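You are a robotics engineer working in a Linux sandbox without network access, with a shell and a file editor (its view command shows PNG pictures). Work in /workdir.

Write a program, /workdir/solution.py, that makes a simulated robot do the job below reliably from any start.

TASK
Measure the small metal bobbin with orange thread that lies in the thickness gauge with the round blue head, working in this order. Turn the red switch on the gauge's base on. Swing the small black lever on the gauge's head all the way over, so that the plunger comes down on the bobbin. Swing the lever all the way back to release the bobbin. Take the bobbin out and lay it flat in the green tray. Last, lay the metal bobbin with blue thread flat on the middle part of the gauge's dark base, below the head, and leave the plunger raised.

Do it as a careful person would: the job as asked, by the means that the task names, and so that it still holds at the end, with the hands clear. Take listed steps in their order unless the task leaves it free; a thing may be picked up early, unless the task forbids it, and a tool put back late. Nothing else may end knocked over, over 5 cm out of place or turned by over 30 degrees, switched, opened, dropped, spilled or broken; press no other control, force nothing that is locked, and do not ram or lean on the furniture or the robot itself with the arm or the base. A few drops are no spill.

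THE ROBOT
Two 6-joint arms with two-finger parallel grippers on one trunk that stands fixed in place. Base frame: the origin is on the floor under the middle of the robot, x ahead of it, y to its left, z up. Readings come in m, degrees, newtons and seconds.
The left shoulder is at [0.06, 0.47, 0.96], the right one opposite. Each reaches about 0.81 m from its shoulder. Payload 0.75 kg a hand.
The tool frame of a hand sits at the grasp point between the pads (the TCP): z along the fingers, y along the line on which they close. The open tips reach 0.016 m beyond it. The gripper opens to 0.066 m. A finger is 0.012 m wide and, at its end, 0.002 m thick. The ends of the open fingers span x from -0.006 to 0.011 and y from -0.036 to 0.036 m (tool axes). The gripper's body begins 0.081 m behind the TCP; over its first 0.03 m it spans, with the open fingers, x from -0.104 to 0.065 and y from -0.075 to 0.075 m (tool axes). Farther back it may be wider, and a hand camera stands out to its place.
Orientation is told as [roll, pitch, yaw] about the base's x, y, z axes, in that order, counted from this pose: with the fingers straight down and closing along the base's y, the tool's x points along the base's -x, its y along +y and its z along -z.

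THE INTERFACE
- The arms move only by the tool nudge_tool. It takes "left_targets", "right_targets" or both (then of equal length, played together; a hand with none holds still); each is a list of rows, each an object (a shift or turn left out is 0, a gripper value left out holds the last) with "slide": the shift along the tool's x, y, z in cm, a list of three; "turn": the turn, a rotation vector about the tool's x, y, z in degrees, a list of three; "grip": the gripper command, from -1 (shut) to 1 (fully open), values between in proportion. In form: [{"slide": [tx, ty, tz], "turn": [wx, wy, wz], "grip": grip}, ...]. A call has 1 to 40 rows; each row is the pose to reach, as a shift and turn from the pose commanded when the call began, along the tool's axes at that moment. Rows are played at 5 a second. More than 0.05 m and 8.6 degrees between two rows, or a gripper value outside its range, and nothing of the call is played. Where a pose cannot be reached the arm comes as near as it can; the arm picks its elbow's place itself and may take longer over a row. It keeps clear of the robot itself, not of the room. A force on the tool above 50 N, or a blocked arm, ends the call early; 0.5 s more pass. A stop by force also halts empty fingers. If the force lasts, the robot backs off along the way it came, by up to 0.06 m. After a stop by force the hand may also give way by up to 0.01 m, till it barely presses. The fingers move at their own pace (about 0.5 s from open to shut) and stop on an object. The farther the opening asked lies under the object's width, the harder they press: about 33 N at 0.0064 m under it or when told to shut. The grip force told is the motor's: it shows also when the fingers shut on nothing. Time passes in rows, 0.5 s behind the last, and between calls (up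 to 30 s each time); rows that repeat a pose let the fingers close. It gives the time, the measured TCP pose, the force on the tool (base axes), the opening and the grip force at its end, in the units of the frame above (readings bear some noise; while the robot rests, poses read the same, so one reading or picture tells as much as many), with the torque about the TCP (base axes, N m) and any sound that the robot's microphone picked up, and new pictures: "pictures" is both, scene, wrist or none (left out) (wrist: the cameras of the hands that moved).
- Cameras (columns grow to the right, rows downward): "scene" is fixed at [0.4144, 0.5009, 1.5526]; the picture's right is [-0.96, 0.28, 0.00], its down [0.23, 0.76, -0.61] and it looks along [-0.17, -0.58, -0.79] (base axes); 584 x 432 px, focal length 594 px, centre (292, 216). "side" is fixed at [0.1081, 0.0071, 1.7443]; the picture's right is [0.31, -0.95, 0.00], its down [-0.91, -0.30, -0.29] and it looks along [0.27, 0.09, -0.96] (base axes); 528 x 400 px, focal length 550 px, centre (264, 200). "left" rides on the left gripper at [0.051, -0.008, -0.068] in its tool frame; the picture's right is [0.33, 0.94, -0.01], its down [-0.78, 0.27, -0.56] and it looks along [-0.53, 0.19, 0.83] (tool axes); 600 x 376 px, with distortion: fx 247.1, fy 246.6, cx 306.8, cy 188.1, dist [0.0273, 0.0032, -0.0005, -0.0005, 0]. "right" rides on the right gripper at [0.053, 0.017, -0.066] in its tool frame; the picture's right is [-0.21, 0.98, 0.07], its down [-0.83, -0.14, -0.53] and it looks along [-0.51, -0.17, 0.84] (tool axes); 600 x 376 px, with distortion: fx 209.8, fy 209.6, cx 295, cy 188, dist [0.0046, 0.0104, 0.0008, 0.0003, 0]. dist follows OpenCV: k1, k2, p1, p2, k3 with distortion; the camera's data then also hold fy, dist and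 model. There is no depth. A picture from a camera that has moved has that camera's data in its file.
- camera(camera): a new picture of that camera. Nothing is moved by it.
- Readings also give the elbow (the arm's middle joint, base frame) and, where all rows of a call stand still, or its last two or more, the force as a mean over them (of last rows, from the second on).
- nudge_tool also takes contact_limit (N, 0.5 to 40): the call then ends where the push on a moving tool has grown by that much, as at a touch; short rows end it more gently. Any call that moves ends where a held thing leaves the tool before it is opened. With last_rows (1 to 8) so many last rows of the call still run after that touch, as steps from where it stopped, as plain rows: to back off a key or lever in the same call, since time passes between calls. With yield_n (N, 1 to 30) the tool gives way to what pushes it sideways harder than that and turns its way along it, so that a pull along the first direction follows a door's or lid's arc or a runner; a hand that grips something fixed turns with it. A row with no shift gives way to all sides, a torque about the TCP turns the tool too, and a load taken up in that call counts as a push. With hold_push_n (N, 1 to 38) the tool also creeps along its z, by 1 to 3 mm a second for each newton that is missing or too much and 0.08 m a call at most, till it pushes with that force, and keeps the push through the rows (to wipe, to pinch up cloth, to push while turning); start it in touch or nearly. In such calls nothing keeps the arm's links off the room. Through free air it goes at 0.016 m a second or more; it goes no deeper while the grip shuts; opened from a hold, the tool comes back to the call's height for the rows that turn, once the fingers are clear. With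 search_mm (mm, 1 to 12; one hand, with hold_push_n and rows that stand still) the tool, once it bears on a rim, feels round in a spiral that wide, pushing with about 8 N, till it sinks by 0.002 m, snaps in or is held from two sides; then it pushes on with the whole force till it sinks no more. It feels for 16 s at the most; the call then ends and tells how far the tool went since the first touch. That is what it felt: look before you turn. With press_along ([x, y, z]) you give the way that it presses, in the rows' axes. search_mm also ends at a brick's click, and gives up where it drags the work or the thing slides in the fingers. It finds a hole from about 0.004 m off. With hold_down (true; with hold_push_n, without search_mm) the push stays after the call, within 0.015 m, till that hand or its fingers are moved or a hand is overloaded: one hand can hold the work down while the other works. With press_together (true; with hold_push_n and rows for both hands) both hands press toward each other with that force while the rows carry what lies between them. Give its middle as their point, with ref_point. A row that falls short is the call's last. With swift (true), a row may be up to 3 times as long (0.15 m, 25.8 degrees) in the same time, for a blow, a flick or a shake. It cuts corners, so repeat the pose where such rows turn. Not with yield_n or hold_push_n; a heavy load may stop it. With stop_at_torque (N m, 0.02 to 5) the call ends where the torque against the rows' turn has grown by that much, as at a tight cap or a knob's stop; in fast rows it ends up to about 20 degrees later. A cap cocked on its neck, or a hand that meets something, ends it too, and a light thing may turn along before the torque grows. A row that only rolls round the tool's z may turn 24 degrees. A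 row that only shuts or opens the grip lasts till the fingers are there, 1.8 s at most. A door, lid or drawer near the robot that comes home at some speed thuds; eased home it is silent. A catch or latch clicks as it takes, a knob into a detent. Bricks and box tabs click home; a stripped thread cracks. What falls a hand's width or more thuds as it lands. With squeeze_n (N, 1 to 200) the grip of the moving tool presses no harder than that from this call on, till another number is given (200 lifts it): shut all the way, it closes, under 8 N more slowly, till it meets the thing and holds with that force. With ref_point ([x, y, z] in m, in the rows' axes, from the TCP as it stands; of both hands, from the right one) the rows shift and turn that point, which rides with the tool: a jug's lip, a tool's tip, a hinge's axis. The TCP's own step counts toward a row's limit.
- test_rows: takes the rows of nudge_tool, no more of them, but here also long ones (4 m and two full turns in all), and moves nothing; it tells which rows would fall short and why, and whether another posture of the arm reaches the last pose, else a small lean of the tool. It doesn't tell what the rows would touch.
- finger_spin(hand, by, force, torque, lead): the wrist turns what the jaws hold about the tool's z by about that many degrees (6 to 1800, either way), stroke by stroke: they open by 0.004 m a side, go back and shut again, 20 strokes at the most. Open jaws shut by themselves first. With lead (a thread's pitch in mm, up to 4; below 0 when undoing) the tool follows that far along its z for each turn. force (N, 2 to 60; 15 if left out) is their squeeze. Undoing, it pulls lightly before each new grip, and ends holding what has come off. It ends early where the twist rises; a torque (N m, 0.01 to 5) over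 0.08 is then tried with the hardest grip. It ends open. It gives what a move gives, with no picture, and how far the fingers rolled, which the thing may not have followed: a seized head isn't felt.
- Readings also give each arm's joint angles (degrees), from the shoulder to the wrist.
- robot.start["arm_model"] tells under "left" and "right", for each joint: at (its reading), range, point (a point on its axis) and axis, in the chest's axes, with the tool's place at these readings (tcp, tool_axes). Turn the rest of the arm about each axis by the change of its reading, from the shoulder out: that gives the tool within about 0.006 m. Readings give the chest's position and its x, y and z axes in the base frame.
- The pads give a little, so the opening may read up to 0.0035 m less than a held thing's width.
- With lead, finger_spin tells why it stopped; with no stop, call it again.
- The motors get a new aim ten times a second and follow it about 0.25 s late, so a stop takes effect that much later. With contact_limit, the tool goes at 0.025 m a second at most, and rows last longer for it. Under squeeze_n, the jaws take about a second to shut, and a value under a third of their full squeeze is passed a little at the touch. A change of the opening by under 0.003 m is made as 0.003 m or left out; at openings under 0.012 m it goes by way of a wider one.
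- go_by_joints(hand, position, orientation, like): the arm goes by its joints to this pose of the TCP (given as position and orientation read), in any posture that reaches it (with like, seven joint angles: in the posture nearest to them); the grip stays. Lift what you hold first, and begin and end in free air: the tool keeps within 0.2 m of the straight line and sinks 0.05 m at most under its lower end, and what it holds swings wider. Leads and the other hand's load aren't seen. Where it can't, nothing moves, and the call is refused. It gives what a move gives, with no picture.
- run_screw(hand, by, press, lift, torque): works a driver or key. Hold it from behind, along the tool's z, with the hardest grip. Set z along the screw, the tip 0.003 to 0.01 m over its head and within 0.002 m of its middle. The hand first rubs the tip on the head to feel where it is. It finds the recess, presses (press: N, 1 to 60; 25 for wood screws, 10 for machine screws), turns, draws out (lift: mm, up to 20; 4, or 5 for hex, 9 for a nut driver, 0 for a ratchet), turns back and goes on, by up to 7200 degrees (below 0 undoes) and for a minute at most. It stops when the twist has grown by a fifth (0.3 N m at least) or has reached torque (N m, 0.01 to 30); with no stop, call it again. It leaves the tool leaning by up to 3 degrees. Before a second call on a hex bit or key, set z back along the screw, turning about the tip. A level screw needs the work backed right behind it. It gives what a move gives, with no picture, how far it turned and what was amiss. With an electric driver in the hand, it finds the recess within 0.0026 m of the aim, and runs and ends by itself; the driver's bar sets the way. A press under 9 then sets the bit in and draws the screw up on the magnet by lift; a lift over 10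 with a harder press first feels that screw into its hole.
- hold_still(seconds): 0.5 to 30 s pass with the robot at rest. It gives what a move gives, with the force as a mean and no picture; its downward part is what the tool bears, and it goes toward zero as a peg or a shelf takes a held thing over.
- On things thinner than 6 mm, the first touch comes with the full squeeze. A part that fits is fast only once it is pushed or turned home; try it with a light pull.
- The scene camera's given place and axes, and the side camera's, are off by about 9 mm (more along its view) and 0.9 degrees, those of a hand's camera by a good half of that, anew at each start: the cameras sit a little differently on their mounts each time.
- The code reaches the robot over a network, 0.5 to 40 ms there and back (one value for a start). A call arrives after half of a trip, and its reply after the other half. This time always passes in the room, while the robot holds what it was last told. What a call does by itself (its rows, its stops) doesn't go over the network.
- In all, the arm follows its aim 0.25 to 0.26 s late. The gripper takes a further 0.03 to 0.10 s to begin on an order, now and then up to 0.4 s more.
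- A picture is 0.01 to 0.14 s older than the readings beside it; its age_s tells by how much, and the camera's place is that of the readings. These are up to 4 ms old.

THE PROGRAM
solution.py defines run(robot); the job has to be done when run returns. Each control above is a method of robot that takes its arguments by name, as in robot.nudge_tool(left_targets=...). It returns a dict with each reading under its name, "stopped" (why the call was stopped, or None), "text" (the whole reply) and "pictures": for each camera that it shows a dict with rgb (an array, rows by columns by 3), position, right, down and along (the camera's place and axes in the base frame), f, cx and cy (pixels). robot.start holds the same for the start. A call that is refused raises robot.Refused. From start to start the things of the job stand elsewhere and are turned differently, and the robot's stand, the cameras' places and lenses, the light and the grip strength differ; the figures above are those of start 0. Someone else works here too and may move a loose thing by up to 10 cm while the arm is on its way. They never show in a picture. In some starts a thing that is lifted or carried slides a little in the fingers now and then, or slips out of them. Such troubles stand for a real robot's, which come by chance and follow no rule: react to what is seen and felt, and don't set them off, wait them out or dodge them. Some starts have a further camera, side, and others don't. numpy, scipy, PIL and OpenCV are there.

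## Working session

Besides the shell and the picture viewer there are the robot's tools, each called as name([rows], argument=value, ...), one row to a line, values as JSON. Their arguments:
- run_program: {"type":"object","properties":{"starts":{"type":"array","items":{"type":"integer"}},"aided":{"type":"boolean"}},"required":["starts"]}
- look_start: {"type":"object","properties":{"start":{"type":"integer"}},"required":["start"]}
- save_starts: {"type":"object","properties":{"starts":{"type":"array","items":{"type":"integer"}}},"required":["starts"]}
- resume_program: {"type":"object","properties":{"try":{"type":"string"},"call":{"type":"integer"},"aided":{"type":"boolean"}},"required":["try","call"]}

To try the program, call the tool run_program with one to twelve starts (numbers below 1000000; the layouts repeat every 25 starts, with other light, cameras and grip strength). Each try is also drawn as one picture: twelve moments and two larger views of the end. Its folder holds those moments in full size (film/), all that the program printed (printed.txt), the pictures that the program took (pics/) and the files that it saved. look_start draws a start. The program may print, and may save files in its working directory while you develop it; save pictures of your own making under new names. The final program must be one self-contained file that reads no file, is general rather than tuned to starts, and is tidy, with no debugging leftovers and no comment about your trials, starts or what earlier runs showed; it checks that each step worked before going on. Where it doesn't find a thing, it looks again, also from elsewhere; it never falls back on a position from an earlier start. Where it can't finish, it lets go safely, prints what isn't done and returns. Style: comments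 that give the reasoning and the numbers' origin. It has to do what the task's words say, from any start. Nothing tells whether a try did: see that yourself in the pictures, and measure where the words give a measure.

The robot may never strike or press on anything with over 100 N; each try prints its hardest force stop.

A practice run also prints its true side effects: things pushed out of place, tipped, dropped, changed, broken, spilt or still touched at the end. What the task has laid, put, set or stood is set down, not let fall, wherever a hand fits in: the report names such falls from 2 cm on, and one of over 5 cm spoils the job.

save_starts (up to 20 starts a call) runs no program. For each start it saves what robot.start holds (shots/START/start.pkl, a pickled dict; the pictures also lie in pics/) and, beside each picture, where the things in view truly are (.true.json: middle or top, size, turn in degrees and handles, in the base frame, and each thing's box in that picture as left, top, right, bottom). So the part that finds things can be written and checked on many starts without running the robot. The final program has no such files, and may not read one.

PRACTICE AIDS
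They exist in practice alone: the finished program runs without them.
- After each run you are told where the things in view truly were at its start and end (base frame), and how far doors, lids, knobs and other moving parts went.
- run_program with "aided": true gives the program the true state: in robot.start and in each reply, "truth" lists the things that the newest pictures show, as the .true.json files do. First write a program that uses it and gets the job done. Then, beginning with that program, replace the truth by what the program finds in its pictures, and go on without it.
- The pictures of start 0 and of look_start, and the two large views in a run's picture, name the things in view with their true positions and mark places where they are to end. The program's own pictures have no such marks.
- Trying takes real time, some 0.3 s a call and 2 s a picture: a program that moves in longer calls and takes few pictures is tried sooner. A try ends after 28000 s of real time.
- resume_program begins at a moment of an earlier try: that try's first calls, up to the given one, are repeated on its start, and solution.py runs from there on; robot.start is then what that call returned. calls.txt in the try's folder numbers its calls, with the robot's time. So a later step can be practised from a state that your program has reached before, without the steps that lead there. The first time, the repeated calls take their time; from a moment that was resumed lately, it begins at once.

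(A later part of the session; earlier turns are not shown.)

```bash
cd /workdir && cat src/b_vision.py
```

```text
# --------------------------------------------------------------------------------- the filter

class Belief:
    """Mean and covariance of all unknowns, in named groups."""

    def __init__(self):
        self.mean = np.zeros(0)
        self.cov = np.zeros((0, 0))
        self.index = {}

    def __getitem__(self, name):
        return self.mean[self.index[name]]

    def reset(self, name, mean, spread):
        """Start a group afresh; `spread` holds standard deviations or a whole covariance."""
        if name not in self.index:
            self.index[name] = len(self.mean) + np.arange(len(spread))
            self.mean = np.pad(self.mean, (0, len(spread)))
            self.cov = np.pad(self.cov, (0, len(spread)))
        at = self.index[name]
        self.mean[at] = mean
        self.cov[at, :] = self.cov[:, at] = 0
        self.cov[np.ix_(at, at)] = spread if np.ndim(spread) == 2 else np.diag(np.square(spread))

    def loosen(self, name, spread, keep=1.0):
        """Let a group drift by `spread`, keeping that share of its value."""
        at = self.index[name]
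        self.mean[at] *= keep
        self.cov[at, :] *= keep
        self.cov[:, at] *= keep
        self.cov[at, at] += np.square(spread)

    def save(self):
        return self.mean.copy(), self.cov.copy(), dict(self.index)

    def restore(self, saved):
        self.mean, self.cov, self.index = saved[0].copy(), saved[1].copy(), dict(saved[2])


# ----------------------------------------------------------------------------------- pictures

def camera_pose(picture):
    axes = np.array([picture["right"], picture["down"], picture["along"]], float).T
    return np.array(picture["position"], float), Rotation.from_matrix(axes).as_matrix()


def sample(image, pixels):
    """The image's values at a two-dimensional array of (column, row) places."""
    pixels = pixels.astype(np.float32)
    return cv2.remap(image, pixels[..., 0], pixels[..., 1], cv2.INTER_LINEAR,
                     borderMode=cv2.BORDER_REPLICATE)


def cue_step(difference, cues):
    """How well differences of log colour (inside less outside) bear out the points' cues."""
    return np.where(cues.any(axis=-1), (difference * cues).sum(axis=-1),
                    np.linalg.norm(difference, axis=-1))


def peaks(image, spacing, least, count):
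    """(column, row) of the highest local maxima of an image."""
    top = cv2.dilate(image, np.ones((2 * spacing + 1,) * 2, np.uint8))
    rows, columns = np.nonzero((image >= top) & (image > least))
    order = np.argsort(-image[rows, columns])[:count]
    return np.c_[columns[order], rows[order]]


class View:
    """One picture with its lens. A fixed camera's pose is the given one plus an unknown error."""

    def __init__(self, belief, name, picture):
        self.belief = belief
        self.name = name
        self.unknowns = [f"{name} camera"]
        self.given_pose = camera_pose(picture)
        self.fingers = []
        self.seen = set()  # the things that were found in it
        self.rgb = np.asarray(picture["rgb"], np.float32)
        self.log = np.log(self.rgb + 15)  # the offset keeps the grain of dark pixels small
        self.focal = np.array([picture["f"], picture.get("fy", picture["f"])])
        self.centre = np.array([picture["cx"], picture["cy"]]) - 0.5
        self.distortion = np.array(picture.get("dist", np.zeros(5)), float)
        self.blurs = {}

    def pose(self):
        place, axes = self.given_pose
        error = self.belief[f"{self.name} camera"]
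        return place + axes @ error[:3], axes @ rotation(error[3:])

    def lens(self, flat):
        """Pixels of directions (x / z, y / z), by OpenCV's model."""
        x, y = flat[..., 0], flat[..., 1]
        k1, k2, p1, p2, k3 = self.distortion
        r2 = np.minimum(x * x + y * y, 4)  # the polynomial holds only within the picture
        gain = 1 + r2 * (k1 + r2 * (k2 + r2 * k3))
        bent = np.stack([x * gain + 2 * p1 * x * y + p2 * (r2 + 2 * x * x),
                         y * gain + p1 * (r2 + 2 * y * y) + 2 * p2 * x * y], axis=-1)
        return bent * self.focal + self.centre

    def project(self, points):
        place, axes = self.pose()
        local = (points - place) @ axes
        return self.lens(np.clip(local[..., :2] / np.maximum(local[..., 2:], MM), -20, 20))

    def on_level(self, pixel, height):
        """Where a pixel's line of sight meets a level plane; None if it does not, nearby."""
        flat = (pixel - self.centre) / self.focal
        for _ in range(6):
            flat = flat + 0.8 * (pixel - self.lens(flat)) / self.focal
        place, axes = self.pose()
        ray = axes @ np.append(flat, 1)
        depth = (height - place[2]) / (ray[2] + 1e-9)
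        return place + depth * ray if 0.03 < depth < 2.5 else None

    def shows(self, pixels, border=4):
        limit = np.array(self.rgb.shape[1::-1]) - 1 - border
        return np.all((pixels > border) & (pixels < limit), axis=-1)

    def blurred(self, width):
        if width not in self.blurs:
            self.blurs[width] = cv2.GaussianBlur(self.log, (0, 0), width / 2)
        return self.blurs[width]

    def contrast(self, pixels, outline, width):
        """For each trial placing of an outline, how much of it lies on the right kind of edge."""
        image, across = self.blurred(width), width * outline.normals
        difference = sample(image, pixels - across) - sample(image, pixels + across)
        return np.clip(cue_step(difference, outline.cues), -0.5, 0.5).mean(axis=1)

    def edges(self, outline, reach):
        """How far along its normal each outline point's edge lies, and whether there is one.

        The colour cue chooses among the edges in reach; the steepest change places it finely.
        """
        offsets = np.arange(-reach - 3, reach + 3.1, 0.5)
        lines = outline.pixels[:, None] + offsets[:, None] * outline.normals[:, None]
        along = (outline.normals[:, ::-1] * (1, -1))[:, None]
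        colours = sum(sample(self.rgb, lines + shift * along) for shift in (-1, 0, 1)) / 3
        slope = cv2.blur(np.linalg.norm(np.gradient(colours, axis=1), axis=2), (3, 1))
        logs = np.log(colours + 15)
        difference = (logs[:, :-10] + logs[:, 2:-8] - logs[:, 8:-2] - logs[:, 10:]) / 2
        step = cue_step(difference, outline.cues[:, None])
        offsets, before, here, after = offsets[5:-5], slope[:, 4:-6], slope[:, 5:-5], slope[:, 6:-4]
        merit = (here >= after) * (here > before) * (step > 0.2) * step * np.sqrt(here)
        merit = merit * np.exp(-0.7 * (offsets / reach) ** 2)
        best = np.arange(len(merit)), merit.argmax(axis=1)
        curve = np.minimum(before[best] - 2 * here[best] + after[best], -1e-6)
        fine = np.clip(0.25 * (before[best] - after[best]) / curve, -0.5, 0.5)
        return offsets[best[1]] + fine, merit[best] > 0


class HandView(View):
    """A hand camera's picture: its pose follows from the joints, and the fingers are in it."""

    def __init__(self, arm, picture):
        super().__init__(arm.belief, arm.name, picture)
        self.arm = arm
        self.unknowns = arm.unknowns
        self.joints = arm.joints_of_camera(self.given_pose)
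        self.fingers = finger_parts(arm.opening)

    def hand_pose(self):
        return self.arm.true_pose(self.joints)

    def pose(self):
        place, axes = self.hand_pose()
        offset, turn = self.arm.camera_mount()
        return place + axes @ offset, axes @ turn


class Outline:
    """The visible points on a thing's outline: in its own frame and in the picture."""

    def __init__(self, pieces):
        self.points, self.pixels, self.normals, self.cues, self.parts = (
            np.concatenate(column) for column in zip(*pieces))

    def __len__(self):
        return len(self.points)


class Solids:
    """Convex parts placed in the base frame, for distances and lines of sight."""

    def __init__(self, placed_parts):
        self.names, planes = [], []
        for part, (origin, axes, size) in placed_parts:
            if part.planes is not None:
                normals = part.planes[:, :3] @ axes.T
                planes.append(np.c_[normals, size * part.planes[:, 3] - normals @ origin])
                self.names.append(part.name)
        self.names = np.array(self.names)
        self.starts = np.cumsum([0] + [len(group) for group in planes[:-1]])
        self.planes = np.vstack(planes).astype(np.float32)

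    def above_planes(self, points):
        return self.planes[:, :3] @ points.T.astype(np.float32) + self.planes[:, 3:]

    def distances(self, points):
        """Solids by points: the height over the farthest face, never more than the distance."""
        return np.maximum.reduceat(self.above_planes(points), self.starts)

    def hide(self, eye, points, margin, but=()):
        """Which points lie behind a solid grown by `margin`, as seen from the eye."""
        near, far = self.above_planes(eye[None]) - margin, self.above_planes(points) - margin
        crossing = near / np.where(near == far, -1e-9, near - far)
        enters = np.maximum.reduceat(np.where(far < near, crossing, 0), self.starts)
        leaves = np.minimum.reduceat(np.where(far < near, 1, crossing), self.starts)
        blocked = np.maximum(enters, 0) < np.minimum(leaves, 1)
        return blocked[~np.isin(self.names, but)].any(axis=0)


def silhouette(view, part, frame):
    """Points every few pixels round a convex part's outline, with their outward normals."""
    origin, axes, size = frame
    eye, eye_axes = view.pose()
    local = (origin + size * part.points @ axes.T - eye) @ eye_axes
    ahead = local[:, 2] > 15 * MM
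    corners, depth = part.points[ahead], local[ahead, 2]
    flat = local[ahead, :2] / depth[:, None] * view.focal
    if len(flat) < 3 or min(cv2.minAreaRect(flat.astype(np.float32))[1]) < 3:
        return np.zeros((0, 3)), np.zeros((0, 2))  # edges so close together blur into one
    first = cv2.convexHull(flat.astype(np.float32), returnPoints=False)[:, 0]
    second = np.roll(first, -1)
    sides = flat[second] - flat[first]
    spans = np.linalg.norm(sides, axis=1) + 1e-9
    ends = np.cumsum(spans)
    stations = np.linspace(0, ends[-1], max(10, int(ends[-1] / 2.5)), endpoint=False)
    side = np.searchsorted(ends, stations, side="right")
    share = 1 - (ends[side] - stations) / spans[side]
    a, b = first[side], second[side]
    share = share * depth[a] / (share * depth[a] + (1 - share) * depth[b])  # undo the perspective
    points = corners[a] + share[:, None] * (corners[b] - corners[a])
    normals = (sides / spans[:, None])[side, ::-1] * (1, -1)
    real = points[:, 2] > part.true_above
    if part.name == "base":
        # Seen at a glancing angle, a side of the base mirrors the bench, so that the edge that
        # shows is not the side's foot but its top.
        sight, outward = (eye - origin) @ axes / size - points, points - BASE_CENTRE
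        wall = np.arange(len(points)), (np.abs(outward[:, :2]) - BASE_HALF).argmax(axis=1)
        glancing = (sight * np.sign(outward))[wall] < GLANCE * np.linalg.norm(sight, axis=1)
        points[glancing & (points[:, 2] < -26 * MM), 2] = TOPZ * MM
        real = ~glancing | (points[:, 2] > -4 * MM)
    return points[real], normals[real]


# ---------------------------------------------------------------------------------- the scene

class Scene:
    """What is known of the things, and how a picture adds to it."""

    def __init__(self):
        self.belief = Belief()
        self.random = np.random.default_rng(0)
        self.parts = {"gauge": GAUGE, "switch": SWITCH, "lever": LEVER, "tray": TRAY,
                      "orange": bobbin_parts("orange"), "blue": bobbin_parts("blue")}
        self.located = set()
        self.rests_at = {}  # for each bobbin the level of what it lies on, in the gauge's frame
        self.belief.reset("switch", SWITCH_OFF, [5 * DEG])
        self.belief.reset("lever", LEVER_BACK, [5 * DEG])

    @property
    def size(self):
        return self.belief["gauge"][4]

    @property
    def heading(self):
        return self.belief["gauge"][3]

    def from_gauge(self, point):
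        return self.belief["gauge"][:3] + self.size * rot_z(self.heading) @ point

    def height(self, level):
        return self.belief["gauge"][2] + self.size * level

    def frame(self, thing, view=None):
        """(origin, axes, size) of a thing in the base frame."""
        if thing == "fingers":
            return *view.hand_pose(), 1.0
        state, axes = self.belief[thing], rot_z(self.heading)
        if thing == "gauge":
            origin = state[:3]
        elif thing == "switch":
            origin, axes = self.from_gauge(SWITCH_PIVOT), axes @ rot_z(state[0])
        elif thing == "lever":
            origin, axes = self.from_gauge(LEVER_PIVOT), axes @ rot_y(state[0])
        elif thing == "tray":
            origin, axes = np.append(state[:2], self.height(BENCH_LEVEL)), rot_z(state[2])
        else:
            origin = np.append(state[:2], self.height(self.rests_at[thing] + BOBBIN_HEIGHT / 2))
        return origin, axes, self.size

    def within(self, thing, points):
        """Points of the base frame in a thing's own frame, at size 1."""
        origin, axes, size = self.frame(thing)
        return (points - origin) @ axes / size

    def placed_parts(self, things, view=None):
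        placed = []
        for thing in sorted(things):
            frame = self.frame(thing, view)
            parts = view.fingers if thing == "fingers" else self.parts[thing]
            placed += [(part, frame) for part in parts]
        return placed

    def sight_blockers(self, view):
        return Solids(self.placed_parts(self.located | ({"fingers"} if view.fingers else set()),
                                        view))

    def pixels(self, view, thing, points):
        origin, axes, size = self.frame(thing, view)
        return view.project(origin + size * points @ axes.T)

    def outline(self, view, thing):
        """Where the picture should show the thing's edges; None if too little of it is in view."""
        eye = view.pose()[0]
        blockers = None if thing == "fingers" else self.sight_blockers(view)
        pieces = []
        for part, (origin, axes, size) in self.placed_parts([thing], view):
            if part.cue is None:
                continue
            points, normals = silhouette(view, part, (origin, axes, size))
            placed = origin + size * points @ axes.T
            pixels = view.project(placed)
            keep = np.flatnonzero(view.shows(pixels))
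            keep = keep[::len(keep) // 100 + 1]
            if len(keep) and blockers:
                two_pixels = min(2 * length(placed[keep[0]] - eye) / view.focal[0], 2.5 * MM)
                own = [part.name, part.painted_on or part.name]
                keep = keep[~blockers.hide(eye, placed[keep], two_pixels, but=own)]
            if len(keep) >= 4:
                pieces.append((points[keep], pixels[keep], normals[keep],
< truncated lines 335-345 >
...ng, outline, at):
        """How the outline's pixels move with each unknown: points by 2 by unknowns."""
        columns = []
        for i in at:
            value = self.belief.mean[i]
            self.belief.mean[i] += 1e-5
            columns.append((self.pixels(view, thing, outline.points) - outline.pixels) / 1e-5)
            self.belief.mean[i] = value
        return np.stack(columns, axis=-1)

    def rough_step(self, view, outline, slopes, cov):
        """The change of the unknowns, within their spread, that lays the outline on the picture.

        Random trials are narrowed down round by round, on an ever sharper picture.
        """
        values, vectors = np.linalg.eigh(cov)
        root = vectors * np.sqrt(np.maximum(values, 0))
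        _, shifts, ways = np.linalg.svd(slopes.reshape(-1, len(cov)) @ root, full_matrices=False)
        shifts = shifts / np.sqrt(len(outline))
        if shifts[0] < 1.5:
            return np.zeros(len(cov))
        modes = root @ ways[shifts > 0.5].T
        moves = slopes @ modes
        best, spread = np.zeros(modes.shape[1]), np.full(modes.shape[1], 1.3)
        extent = np.ptp(outline.pixels, axis=0).min()
        for width in (6, 4, 3, 2):
            trials = best + spread * self.random.standard_normal((250 * len(best), len(best)))
            trials[0] = best
            pixels = outline.pixels + np.moveaxis(moves @ trials.T, -1, 0)
            score = view.contrast(pixels, outline, int(np.clip(extent / 10, 2, width)))
            leaders = trials[np.argsort(0.002 * (trials ** 2).sum(axis=1) - score)[:20]]
            best, spread = leaders[0], leaders.std(axis=0) + 0.1 * spread
        return modes @ best

    def fit(self, view, thing, needed=0.6):
        """Update the belief from the thing's outline in a picture.

        Gives the share of the outline that was found, or None if the thing is out of view.
        Under the `needed` share the belief stays as it was.
        """
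        belief = self.belief
        outline = self.outline(view, thing)
        if outline is None:
            return None
        names = [f"{view.name} camera"] if thing == "fingers" else view.unknowns + ["gauge", thing]
        at = np.unique(np.concatenate([belief.index[name] for name in names]))
        prior, cov = belief.mean.copy(), belief.cov[np.ix_(at, at)]
        slopes = self.sensitivity(view, thing, outline, at)
        belief.mean[at] += self.rough_step(view, outline, slopes, cov)
        for reach in (5, 3, 2):
            outline = self.outline(view, thing)
            if outline is None:
                belief.mean = prior
                return None
            slopes = np.einsum("nk,nkj->nj", outline.normals,
                               self.sensitivity(view, thing, outline, at))
            miss, found = view.edges(outline, reach)
            surprise = miss + slopes @ (belief.mean - prior)[at]
            # An edge is good to half a pixel, but neighbours err alike: a part counts as 12 points.
            _, part, counts = np.unique(outline.parts, return_inverse=True, return_counts=True)
            # The tray's shape is known less well than the others.
            trust = found * np.minimum(1, 12 / counts[part]) / (2 if thing == "tray" else 0.5) ** 2
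            for _ in range(4):
                weighted = slopes.T * trust / (1 + (miss / (0.45 * reach)) ** 2) ** 2
                information = weighted @ slopes
                gain = belief.cov[:, at] @ np.linalg.inv(np.eye(len(at)) + information @ cov)
                change = gain @ weighted @ surprise
                miss = surprise - slopes @ change[at]
            belief.mean = prior + change
        hits = found & (np.abs(miss) < 1.2)
        share = float(np.average(hits, weights=np.minimum(1, 40 / counts[part])))
        if share < needed:
            belief.mean = prior
        else:
            shrunk = belief.cov - gain @ information @ belief.cov[at]
            belief.cov = (shrunk + shrunk.T) / 2
        return share

    def confirm(self, views, thing):
        """Whether a picture shows the thing about where it is believed to be."""
        return max(self.fit(view, thing) or 0 for view in views) >= 0.6

    def in_plain_view(self, view, thing):
        return len(self.outline(view, thing) or ()) > 45

    def nudged(self, thing):
        """A hand has worked the gauge's controls, which may have shifted it a little."""
        self.belief.loosen(thing, (2 * MM, 2 * MM, 0, 1.5 * DEG, 0))

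    def fit_best(self, views, thing, guesses, needed):
        """Fit the thing from each guess (view, mean, spread); keep what the pictures bear out."""
        start, best, best_support = self.belief.save(), None, 0.0
        for first, mean, spread in guesses:
            self.belief.reset(thing, mean, spread)
            support = self.fit(first, thing, needed) or 0.0
            if support >= needed:
                shares = [self.fit(view, thing, needed) for view in views if view is not first]
                support += sum(share for share in shares if share and share >= needed)
                if support > best_support:
                    best, best_support = self.belief.save(), support
            self.belief.restore(start)
        if best:
            self.belief.restore(best)
        return best is not None

    def most_alike(self, thing, guesses, width, count):
        """The guesses (view, mean, spread) that look best at a glance."""
        start, scores = self.belief.save(), []
        for view, mean, spread in guesses:
            self.belief.reset(thing, mean, spread)
            scores.append(self.likeness(view, thing, width))
        self.belief.restore(start)
        return [guesses[i] for i in np.argsort(scores)[::-1][:count]]

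    def find_gauge(self, views):
        """Look for the gauge anywhere: try each blue patch as its head."""
        # One picture does not tell size from distance. As a first guess, a workbench is about
        # 0.8 m high times the size of the workplace; further pictures measure both.
        base_top = 0.8 - BENCH_LEVEL
        with_size = 0.04 * np.array([0, 0, base_top, 0, 1])
        guesses = []
        for view in views:
            red, green, blue = np.moveaxis(view.blurred(2), -1, 0)
            patches = ((blue - red > 0.25) & (green - red > 0.1) & (blue - green > -0.05))
            for pixel in peaks(cv2.GaussianBlur(patches.astype(np.float32), (0, 0), 7), 8, 0.2, 8):
                for size in (0.93, 1.0, 1.07):
                    head = view.on_level(pixel, size * (base_top + HEAD_CENTRE[2]))
                    if head is None or head[0] < 0.1 or length(head[:2]) > 1.4:
                        continue
                    sight = head - view.pose()[0]
                    sight *= 0.04 * (base_top + HEAD_CENTRE[2]) / min(sight[2], -0.1)
                    linked = with_size + (sight[0], sight[1], 0, 0, 0)
                    spread = np.outer(linked, linked) + np.diag(
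                        np.square([0.01, 0.01, 0.012, 12 * DEG, 0.005]))
                    guesses += [(view, (*head[:2], size * base_top, heading * DEG, size), spread)
                                for heading in range(-80, 81, 20)]
        known, self.located = self.located, self.located | {"gauge", "switch", "lever"}
        found = self.fit_best(views, "gauge", self.most_alike("gauge", guesses, 6, 6), 0.6)
        if not found:
            self.located = known
        return found

    def find_tray(self, views):
        """Look for the tray anywhere on the bench: try each large green patch."""
        guesses = []
        for view in views:
            red, green, blue = np.moveaxis(view.blurred(2), -1, 0)
            patches = ((green - red > 0.3) & (green - blue > 0.15)).astype(np.uint8)
            _, _, stats, centres = cv2.connectedComponentsWithStats(patches)
            for area, pixel in zip(stats[1:, cv2.CC_STAT_AREA], centres[1:]):
                middle = view.on_level(pixel, self.height(BENCH_LEVEL + TRAY_HEIGHT / 2))
                if middle is None or length(middle - self.frame("gauge")[0]) > 0.8:
                    continue
                if area * (length(middle - view.pose()[0]) / view.focal[0]) ** 2 > 0.07 ** 2:
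                    guesses += [(view, (*middle[:2], turn * DEG), (0.02, 0.02, 10 * DEG))
                                for turn in range(0, 180, 15)]
        known, self.located = self.located, self.located | {"tray"}
        found = self.fit_best(views, "tray", self.most_alike("tray", guesses, 8, 4), 0.6)
        if not found:
            self.located = known
        return found

    def read_lever(self, view):
        """The lever's angle, tried over its whole travel; None if it is not seen."""
        guesses = [(view, angle, [6 * DEG]) for angle in np.linspace(LEVER_OVER, LEVER_BACK, 19)]
        if not self.fit_best([view], "lever", self.most_alike("lever", guesses, 2, 2), 0.5):
            return None
        return float(self.belief["lever"][0])

    def read_switch(self, view):
        """The switch's angle by its white mark on the red blade; None if that is not seen."""
        angles = np.arange(SWITCH_ON - 15 * DEG, SWITCH_OFF + 15 * DEG, DEG)
        origin, axes, size = self.frame("gauge")

        def line(aside):
            turned = np.array([(SWITCH_MARK + (0, aside, 0)) @ rot_z(angle).T for angle in angles])
            return origin + size * (SWITCH_PIVOT + turned) @ axes.T

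        mark, left, right = (sample(view.log, view.project(line(aside * MM))).mean(axis=1)
                             for aside in (0, 2.8, -2.8))
        whiteness = (mark - (left + right) / 2)[:, 1] * ((left + right) @ RED > 0.6)
        best = whiteness.argmax()
        hidden = self.sight_blockers(view).hide(view.pose()[0], line(0)[best], MM, but=["blade"])
        if whiteness[best] < 0.25 or hidden.any():
            return None
        angle = np.average(angles, weights=np.maximum(whiteness - 0.6 * whiteness[best], 0))
        self.belief.reset("switch", angle, [3 * DEG])
        return float(angle)

    def support(self, place):
        """What a bobbin at this place would lie on, and the level of that in the gauge's frame."""
        if np.all(np.abs(self.within("gauge", place) - BASE_CENTRE)[:2] < BASE_HALF):
            return "base", 0.0
        if "tray" in self.located and np.all(np.abs(self.within("tray", place)[:2]) < TRAY_INSIDE):
            return "floor", BENCH_LEVEL + TRAY_FLOOR
        return "bench", BENCH_LEVEL

    def discs(self, view, centre, radius, level):
        """(merit, place) of even discs with a dark middle, of a bobbin's size, round a centre.

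        The picture is redrawn as seen from above, so that one set of rings suits all places.
        """
        cell = 1.2 * MM
        ticks = np.arange(-radius, radius, cell * self.size)
        grid = np.stack(np.broadcast_arrays(centre[0] + ticks, centre[1] + ticks[:, None],
                                            self.height(level + BOBBIN_HEIGHT)), axis=-1)
        pixels = view.project(grid)
        plan = sample(view.log, pixels)
        distance = np.hypot(*np.mgrid[-12:13, -12:13]) * cell / MM

        def ring(image, inner, outer):
            kernel = ((distance >= inner) & (distance < outer)).astype(np.float32)
            return cv2.filter2D(image, -1, kernel / kernel.sum())

        flange = ring(plan, 5, 8.3)
        uneven = np.sqrt(np.abs(ring(plan ** 2, 5, 8.3) - flange ** 2).mean(axis=2))
        bore = (flange - ring(plan, 0, 2)).mean(axis=2)
        # A harmonic mean is high only if the disc stands out on every side, unlike a screw hole.
        soft = cv2.blur(plan, (3, 3))
        rim = 8 / sum(1 / (0.03 + np.linalg.norm(flange - np.roll(soft, shift, (0, 1)), axis=2))
                      for shift in rings(0, 0, 11, 0, sides=8)[:, :2].round().astype(int))
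        merit = np.clip(bore, 0, 0.25) * np.minimum(rim, 0.6) / (uneven + 0.06) * view.shows(pixels)
        return [(merit[row, column], grid[row, column]) for column, row in peaks(merit, 6, 0.15, 8)]

    def bobbin_spots(self, name, views, centre, radius):
        """Places within `radius` of a centre where the bobbin may lie, the likeliest first."""
        others = [self.frame(other)[0] for other in self.located & {"orange", "blue"} - {name}]
        gauge = Solids(self.placed_parts(["gauge"]))
        spots = [(merit, place) for view in views for level in (0.0, BENCH_LEVEL)
                 for merit, place in self.discs(view, centre, radius + 15 * MM, level)
                 if abs(self.support(place)[1] - level) < 10 * MM
                 and length((place - centre)[:2]) < radius
                 and STRIP_FRONT < self.within("gauge", place)[0] < STRIP_BACK
                 and not gauge.hide(view.pose()[0], place[None], -3 * MM)[0]
                 and all(length((place - other)[:2]) > 18 * MM for other in others)]
        return [place for _, place in sorted(spots, key=lambda spot: -spot[0])]

    def expect_bobbin(self, name, place):
        self.rests_at[name] = self.support(place)[1]
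        self.located.add(name)
        self.belief.reset(name, place[:2], [5 * MM] * 2)

    def thread_colour(self, view, name):
        """The colour of the thread on the bobbin's near side; None if that is not in sight."""
        middle, eye = self.frame(name)[0], view.pose()[0]
        toward = (eye - middle) * (1, 1, 0) / length((eye - middle)[:2])
        outward = np.array([rot_z(turn * DEG) @ toward for turn in range(-30, 31, 10)])
        outward *= self.size * BOBBIN_RADIUS
        top = middle + self.size * BOBBIN_HEIGHT / 2 * UP
        thread, rim, flange = (view.project(points) for points in
                               (middle + outward, top + outward, top + 0.65 * outward))
        hidden = self.sight_blockers(view).hide(eye, middle + outward, MM, but=[name])
        if length((thread - rim)[3]) < 2 or hidden.mean() > 0.4 or not view.shows(thread).all():
            return None
        # The steel is grey, so comparing with it takes out the camera's colour cast.
        tint = np.median(sample(view.log, thread[None]) - sample(view.log, flange[None]), axis=1)
        red, green, blue = tint[0]
        if blue - red > 0.2 and blue - green > 0.1:
            return "blue"
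        return "orange" if red - blue > 0.35 and red - green > 0.2 else "other"

    def find_bobbin(self, name, view, centre, radius):
        """Look from close by for the bobbin: lying flat, and with thread of its colour."""
        belief, rests_at, located = self.belief.save(), dict(self.rests_at), set(self.located)
        for place in self.bobbin_spots(name, [view], centre, radius)[:4]:
            self.expect_bobbin(name, place)
            if (self.fit(view, name) or 0) >= 0.6 and self.thread_colour(view, name) in (name, None):
                return True
            self.belief.restore(belief)
        self.rests_at, self.located = rests_at, located
        return False
```

```bash
cd /workdir && sed -n 330,350p src/b_vision.py; cat src/c_arm.py
```

```text
                two_pixels = min(2 * length(placed[keep[0]] - eye) / view.focal[0], 2.5 * MM)
                own = [part.name, part.painted_on or part.name]
                keep = keep[~blockers.hide(eye, placed[keep], two_pixels, but=own)]
            if len(keep) >= 4:
                pieces.append((points[keep], pixels[keep], normals[keep],
                               np.tile(part.cue, (len(keep), 1)), np.full(len(keep), part.name)))
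        return Outline(pieces) if sum(len(piece[0]) for piece in pieces) >= 10 else None

    def likeness(self, view, thing, width):
        """A quick score for the thing lying just where it is believed to."""
        outline = self.outline(view, thing)
        if outline is None:
            return 0.0
        return view.contrast(outline.pixels[None], outline, width)[0] * np.sqrt(len(outline))

    def sensitivity(self, view, thing, outline, at):
        """How the outline's pixels move with each unknown: points by 2 by unknowns."""
        columns = []
        for i in at:
            value = self.belief.mean[i]
            self.belief.mean[i] += 1e-5


# ------------------------------------------------------------------------------------ the arms

TOOL_ON_WRIST = np.array([[0.0, 0, 1], [0, 1, 0], [-1, 0, 0]])  # fingers along the forearm
FULL_OPENING = 0.066
PARKED = np.array([0, -40, 105, 0, 110, 0]) * DEG  # folded up over the robot's own deck
STRAIGHT_WRIST = 9 * DEG  # within this the two roll joints line up and a pose does not fix them
REACH = np.array([0.6, 0.6, 0.5, 0.2, 0.22, 0.1])  # about how far each joint swings the hand (m)
# What the model of an arm's errors leaves over; it changes gradually with the posture.
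WOBBLE = np.array([0.6 * MM] * 3 + [0.15 * DEG] * 3)


class Arm:
    """One arm: its kinematics, the errors of its readings, and moves that allow for friction.

    Joints: waist, shoulder, elbow, forearm roll, wrist pitch, wrist roll, as the motors read them.
    """

    def __init__(self, robot, name, belief):
        self.robot, self.name, self.belief = robot, name, belief
        start = robot.start
        model = start["arm_model"][name]
        points = np.array(model["point"])
        self.sense = np.sign(model["axis"][0][2])  # the left arm's waist and rolls are mirrored
        self.shoulder = points[1] + start["chest position"]
        self.upper, self.fore = length(points[3] - points[1]), length(points[5] - points[3])
        self.hand = length(model["tcp"] - points[5])
        elbow = rot_z(-self.sense * model["at"][0] * DEG) @ (points[3] - points[1])
        self.crook = np.arctan2(elbow[0], elbow[2]) - model["at"][1] * DEG
        self.limits = np.delete(model["range"], 2, axis=0).T * DEG  # the third entry is no joint

        # Spreads as found by comparing read poses with poses seen against the gauge.
        spreads = {"camera": [4 * MM] * 3 + [0.35 * DEG] * 3,
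                   "zeros": np.array([0.6, 0.5, 0.6, 2, 2, 2.5]) * DEG,
                   "flex": [0.5 * DEG] * 2,
                   "shift": [5 * MM] * 3,
                   "tip": [0.8 * MM] * 3,
                   "wobble": WOBBLE}
        self.unknowns = [f"{name} {kind}" for kind in spreads]
        for unknown, spread in zip(self.unknowns, spreads.values()):
            belief.reset(unknown, 0, spread)

        self.joints = self.opening = None
        self.note(start)
        place, axes = self.read_pose(self.joints)
        eye, eye_axes = camera_pose(start["pictures"][name])
        self.given_mount = axes.T @ (eye - place), axes.T @ eye_axes
        self.last_look = self.joints
        self.command = None  # the joints last asked for; None while that is not known
        self.lag_trim = np.zeros((2, 6))

    # Kinematics

    def read_pose(self, joints):
        """The TCP's pose as the robot would read it at these joints."""
        waist = rot_z(self.sense * joints[0])
        forearm = waist @ rot_y(joints[1] + joints[2] - np.pi / 2)
        axes = (forearm @ rot_x(self.sense * joints[3]) @ rot_y(joints[4])
                @ rot_x(self.sense * joints[5]) @ TOOL_ON_WRIST)
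        return self.elbow(joints) + self.fore * forearm[:, 0] + self.hand * axes[:, 2], axes

    def elbow(self, joints):
        upper_arm = rot_z(self.sense * joints[0]) @ rot_y(joints[1] + self.crook)
        return self.shoulder + self.upper * upper_arm[:, 2]

    def read_joints(self, pose, near, wrist_side=None):
        """Joints that read as this TCP pose, elbow up; out of reach, the arm is stretched."""
        place, axes = pose
        wrist = place - self.hand * axes[:, 2] - self.shoulder
        bearing, out, span = np.arctan2(wrist[1], wrist[0]), length(wrist[:2]), length(wrist)
        cosine = (self.upper ** 2 + span ** 2 - self.fore ** 2) / (2 * self.upper * span)
        lean = np.arctan2(out, wrist[2]) - np.arccos(min(cosine, 1))
        dip = np.arctan2(self.upper * np.cos(lean) - wrist[2], out - self.upper * np.sin(lean))
        rest = (rot_z(bearing) @ rot_y(dip)).T @ axes @ TOOL_ON_WRIST.T
        choices = [np.array([self.sense * bearing, lean - self.crook,
                             dip - lean + self.crook + np.pi / 2,
                             self.sense * np.arctan2(side * rest[1, 0], -side * rest[2, 0]),
                             side * np.arccos(np.clip(rest[0, 0], -1, 1)),
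                             self.sense * np.arctan2(side * rest[0, 1], side * rest[0, 2])])
                   for side in ([wrist_side] if wrist_side else [1, -1])]
        return min(choices, key=lambda joints: np.abs(joints - near).sum())

    def joint_errors(self, joints):
        """True less read joint angles: wrong zeros, and the wrist bending under the hand."""
        dip = joints[1] + joints[2] - np.pi / 2
        roll, pitch = joints[3], joints[4]
        loads = (np.cos(dip) * np.sin(roll) * np.sin(pitch),
                 np.cos(dip) * np.cos(roll) * np.cos(pitch) - np.sin(dip) * np.sin(pitch))
        errors = self.belief[f"{self.name} zeros"]
        errors[3:5] += self.belief[f"{self.name} flex"] * loads
        return errors

    def true_pose(self, joints):
        """Where the fingertips really are when the motors read these joints."""
        place, axes = self.read_pose(joints + self.joint_errors(joints))
        wobble = self.belief[f"{self.name} wobble"]
        place = place + axes @ (TIP + self.belief[f"{self.name} tip"])
        return place + self.belief[f"{self.name} shift"] + wobble[:3], rotation(wobble[3:]) @ axes

    def joints_for(self, pose, near, wrist_side=None):
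        """The inverse of true_pose."""
        wobble = self.belief[f"{self.name} wobble"]
        axes = rotation(-wobble[3:]) @ pose[1]
        place = pose[0] - self.belief[f"{self.name} shift"] - wobble[:3]
        place = place - axes @ (TIP + self.belief[f"{self.name} tip"])
        joints = self.read_joints((place, axes), near, wrist_side)
        return joints - self.joint_errors(joints - self.joint_errors(joints))

    def leeway(self, joints):
        """The least angle left to a joint's end or to a nearly straight elbow."""
        return min((joints - self.limits[0]).min(), (self.limits[1] - joints).min(),
                   joints[2] - self.crook - 12 * DEG)

    def joints_along(self, poses, wrist_side):
        """Joints for each pose; None unless the arm can pass smoothly through them all."""
        path = []
        for pose in poses:
            joints = self.joints_for(pose, self.joints, wrist_side)
            if (self.leeway(joints) < 3 * DEG or abs(joints[4]) < 1.5 * STRAIGHT_WRIST
                    or (path and np.abs(joints - path[-1]).max() > 50 * DEG)):
                return None
            path.append(joints)

    def pose(self):
        return self.true_pose(self.joints)

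    def camera_mount(self):
        """The hand camera's place (from the fingertips) and axes, in the tool's axes."""
        error = self.belief[f"{self.name} camera"]
        return self.given_mount[0] + error[:3] - TIP, self.given_mount[1] @ rotation(error[3:])

    def joints_of_camera(self, pose):
        """Joints from a picture's camera data, which carry more digits than the readings."""
        axes = pose[1] @ self.given_mount[1].T
        return self.near_told((pose[0] - axes @ self.given_mount[0], axes), self.joints)

    def near_told(self, pose, told):
        """Joints for a read pose; at a straight wrist or elbow the told ones are the better."""
        joints = self.read_joints(pose, told)
        return joints if np.abs(joints - told).max() < 2 * DEG else told

    # Readings

    def note(self, reply):
        turn = Rotation.from_euler("xyz", reply[f"{self.name}_orientation"], degrees=True)
        pose = np.array(reply[f"{self.name}_position"]), turn.as_matrix() @ FINGERS_DOWN
        self.joints = self.near_told(pose, np.delete(reply[f"{self.name}_joint angles"], 2) * DEG)
        self.opening = reply[f"{self.name}_grip_width"]

    def picture(self):
        keep = np.exp(-length(self.joints - self.last_look) - 0.03)
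        self.belief.loosen(f"{self.name} wobble", WOBBLE * np.sqrt(1 - keep ** 2), keep)
        self.last_look = self.joints
        return HandView(self, self.robot.camera(camera=self.name)["pictures"][self.name])

    # Moves

    def lags(self, joints):
        """Reading less command of each joint at rest, after rising (row 0) or falling (row 1).

        Weight and friction both grow with the level reach of upper arm, forearm and hand; the
        factors (degrees, and degrees per metre) are a least-squares fit to moves in free air.
        """
        outward = rot_z(self.sense * joints[0])[:, 0]
        upper = self.upper * np.sin(joints[1] + self.crook)
        fore = self.fore * np.sin(joints[1] + joints[2])
        hand = outward @ self.read_pose(joints)[1] @ (-0.02, 0, 0.1)
        rising = [-0.15, 0.04 + 1.9 * upper - 0.7 * fore + 1.3 * hand,
                  -0.36 + 1.1 * fore + 0.4 * hand, -0.15, -0.24, -0.2]
        falling = [0.15, 0.21 + 5.1 * upper + 4.5 * fore + 3.7 * hand,
                   0.39 + 1.3 * fore + 3.1 * hand, 0.15, 0.24, 0.2]
        return np.array([rising, falling]) * DEG + self.lag_trim

    def command_joints(self, command):
        """Give a command outright; rows only tell changes from the last one."""
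        place, axes = self.read_pose(command)
        angles = Rotation.from_matrix(axes @ FINGERS_DOWN).as_euler("xyz", degrees=True)
        reply = self.robot.go_by_joints(hand=self.name, position=place.tolist(),
                                        orientation=angles.tolist(),
                                        like=np.insert(command / DEG, 2, 0).tolist())
        self.finish(reply, command)

    def ensure_command(self):
        """At the start and after a stop the commanded pose is not known: hold the present one."""
        if self.command is None:
            self.command_joints(self.joints - self.lags(self.joints).mean(axis=0))

    def finish(self, reply, command):
        self.note(reply)
        self.command = command
        # No sag or friction leaves the tool 5 cm from its command.
        astray = length(self.read_pose(self.joints)[0] - self.read_pose(command)[0]) > 0.05
        if reply["stopped"] or astray or "short" in reply["text"]:
            self.command = None
            raise Setback(f"the {self.name} arm was held up ({reply['stopped'] or 'fell short'})")

    def send(self, commands, opening=None, **options):
        """Play joint commands as rows; `opening` is one width or one for each row."""
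        widths = None if opening is None else np.broadcast_to(opening, len(commands))
        for first in range(0, len(commands), 40):
            batch = commands[first:first + 40]
            origin, frame = self.read_pose(self.command)
            rows = [{"slide": (100 * frame.T @ (place - origin)).tolist(),
                     "turn": (rotation_vector(frame.T @ axes) / DEG).tolist()}
                    for place, axes in map(self.read_pose, batch)]
            if widths is not None:
                for row, width in zip(rows, widths[first:]):
                    row["grip"] = float(np.clip(2 * width / FULL_OPENING - 1, -1, 1))
            reply = self.robot.nudge_tool(**{f"{self.name}_targets": rows}, **options)
            self.finish(reply, batch[-1])

    def play(self, path, opening=None):
        """Make the readings follow a path of joints, one a row, by leading each with its lag.

        If an opening is given, the fingers go to it evenly along the way.
        """
        self.ensure_command()
        previous = turned_at = self.joints
        lag = self.joints - self.command
        rising = np.zeros(6, bool)
        moving = np.zeros(6, bool)
        commands = []
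        for joints in path:
            step = joints - previous
            turning = (np.abs(step) > 0.02 * DEG) & (~moving | (rising != (step > 0)))
            rising, moving = np.where(turning, step > 0, rising), moving | turning
            turned_at = np.where(turning, previous, turned_at)
            lag = np.where(moving, np.where(rising, *self.lags(joints)), lag)
            if turning[1:3].any():
                # Shoulder and elbow stick over 1 to 2 degrees: take that up before going on.
                commands.append(previous - lag)
            commands.append(joints - lag)
            previous = joints
        if opening is not None:
            opening = np.append(np.linspace(self.opening, opening, len(commands) + 1)[1:], opening)
        self.send(commands + commands[-1:], opening)
        self.learn_lags(rising, moving, np.abs(self.joints - turned_at) > 0.15 * DEG)

    def learn_lags(self, rising, asked, moved):
        """Trim the lags by what the last move showed; a joint that stuck needs more lead."""
        surplus = self.joints - self.command - np.where(rising, *self.lags(self.joints))
        telling = asked & (moved | (rising == (surplus < 0)))
        # The light joints scatter from move to move, so one move says less about them.
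        change = surplus * (0.4, 0.9, 0.8, 0.25, 0.4, 0.25)
        self.lag_trim += np.array([rising, ~rising]) * telling * change
        self.lag_trim = np.clip(self.lag_trim, -0.6 * DEG, 0.6 * DEG)

    def line(self, poses, step):
        """Joints along straight lines of the fingertips through the poses."""
        path, joints, (place, axes) = [], self.joints, self.pose()
        for goal, goal_axes, _ in poses:
            twist = rotation_vector(goal_axes @ axes.T)
            count = int(max(length(goal - place) / step, length(twist) / (2 * DEG))) + 1
            for share in np.arange(1, count + 1) / count:
                pose = place + share * (goal - place), rotation(share * twist) @ axes
                before, joints = joints, self.joints_for(pose, joints)
                if self.leeway(joints) < 0 or np.abs(joints - before).max() > 40 * DEG:
                    raise Setback(f"the {self.name} arm cannot follow the line")
                path.append(joints)
            place, axes = goal, goal_axes
        return path

    def follow(self, *poses, step=6 * MM, opening=None):
        """Go slowly through the poses: at 3 cm/s the joints' unequal delays cost under 2 mm."""
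        self.play(self.line(poses, step), opening)

    def push(self, *poses, opening=None):
        """Follow poses in touch with something, whose resistance is not the joints' friction."""
        trim = self.lag_trim.copy()
        self.follow(*poses, step=3 * MM, opening=opening)
        self.lag_trim = trim

    def settle(self, pose, tolerance=0.9 * MM):
        """Correct the fingertips' place a few times; each move scatters by about a millimetre."""
        for _ in range(5):
            if length(self.pose()[0] - pose[0]) < tolerance:
                break
            self.follow(pose)

    def approach(self, pose):
        """Come in along the fingers; a halt 12 mm short shows the lags for the last stretch."""
        self.follow(pose._replace(place=pose.place - 12 * MM * pose.axes[:, 2]))
        self.follow(pose, step=3 * MM)
        self.settle(pose)

    def fold_up(self):
        """Park with nothing known of the room: leaning the shoulder back only lifts the hand."""
        raised = self.joints.copy()
        raised[1] = min(raised[1], PARKED[1])
        self.swing([raised, PARKED])

    def swing(self, corners):
        """Go through free air along straight lines in joint space, easing in at the end."""
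        path, joints = [], self.joints
        for corner in corners:
            change = np.abs(corner - joints)
            # Bounds on the tool's turn and shift that keep a row within 8.6 degrees and 5 cm.
            count = int(max(change.sum() / (6 * DEG), change[:3].sum() / (2.5 * DEG))) + 1
            path += list(np.linspace(joints, corner, count + 1)[1:])
            joints = corner
        last_but_one = path[-2] if len(path) > 1 else self.joints
        path[-1:] = [last_but_one + share * (joints - last_but_one) for share in (0.6, 0.9, 1)]
        runs = [list(run) for straight, run in
                itertools.groupby(path, lambda joints: abs(joints[4]) < STRAIGHT_WRIST)
                if not straight]
        for run in runs:
            if run[0] is not path[0] or abs(self.joints[4]) < STRAIGHT_WRIST:
                self.command_joints(run[0] - self.lags(run[0]).mean(axis=0))
            self.play(run)

    def grip(self, opening, force=200):
        """Move the fingers alone and wait for them; they press with `force` (N) at most."""
        self.ensure_command()
        self.send([self.command] * (3 if force == 200 else 6), opening, squeeze_n=force)
```

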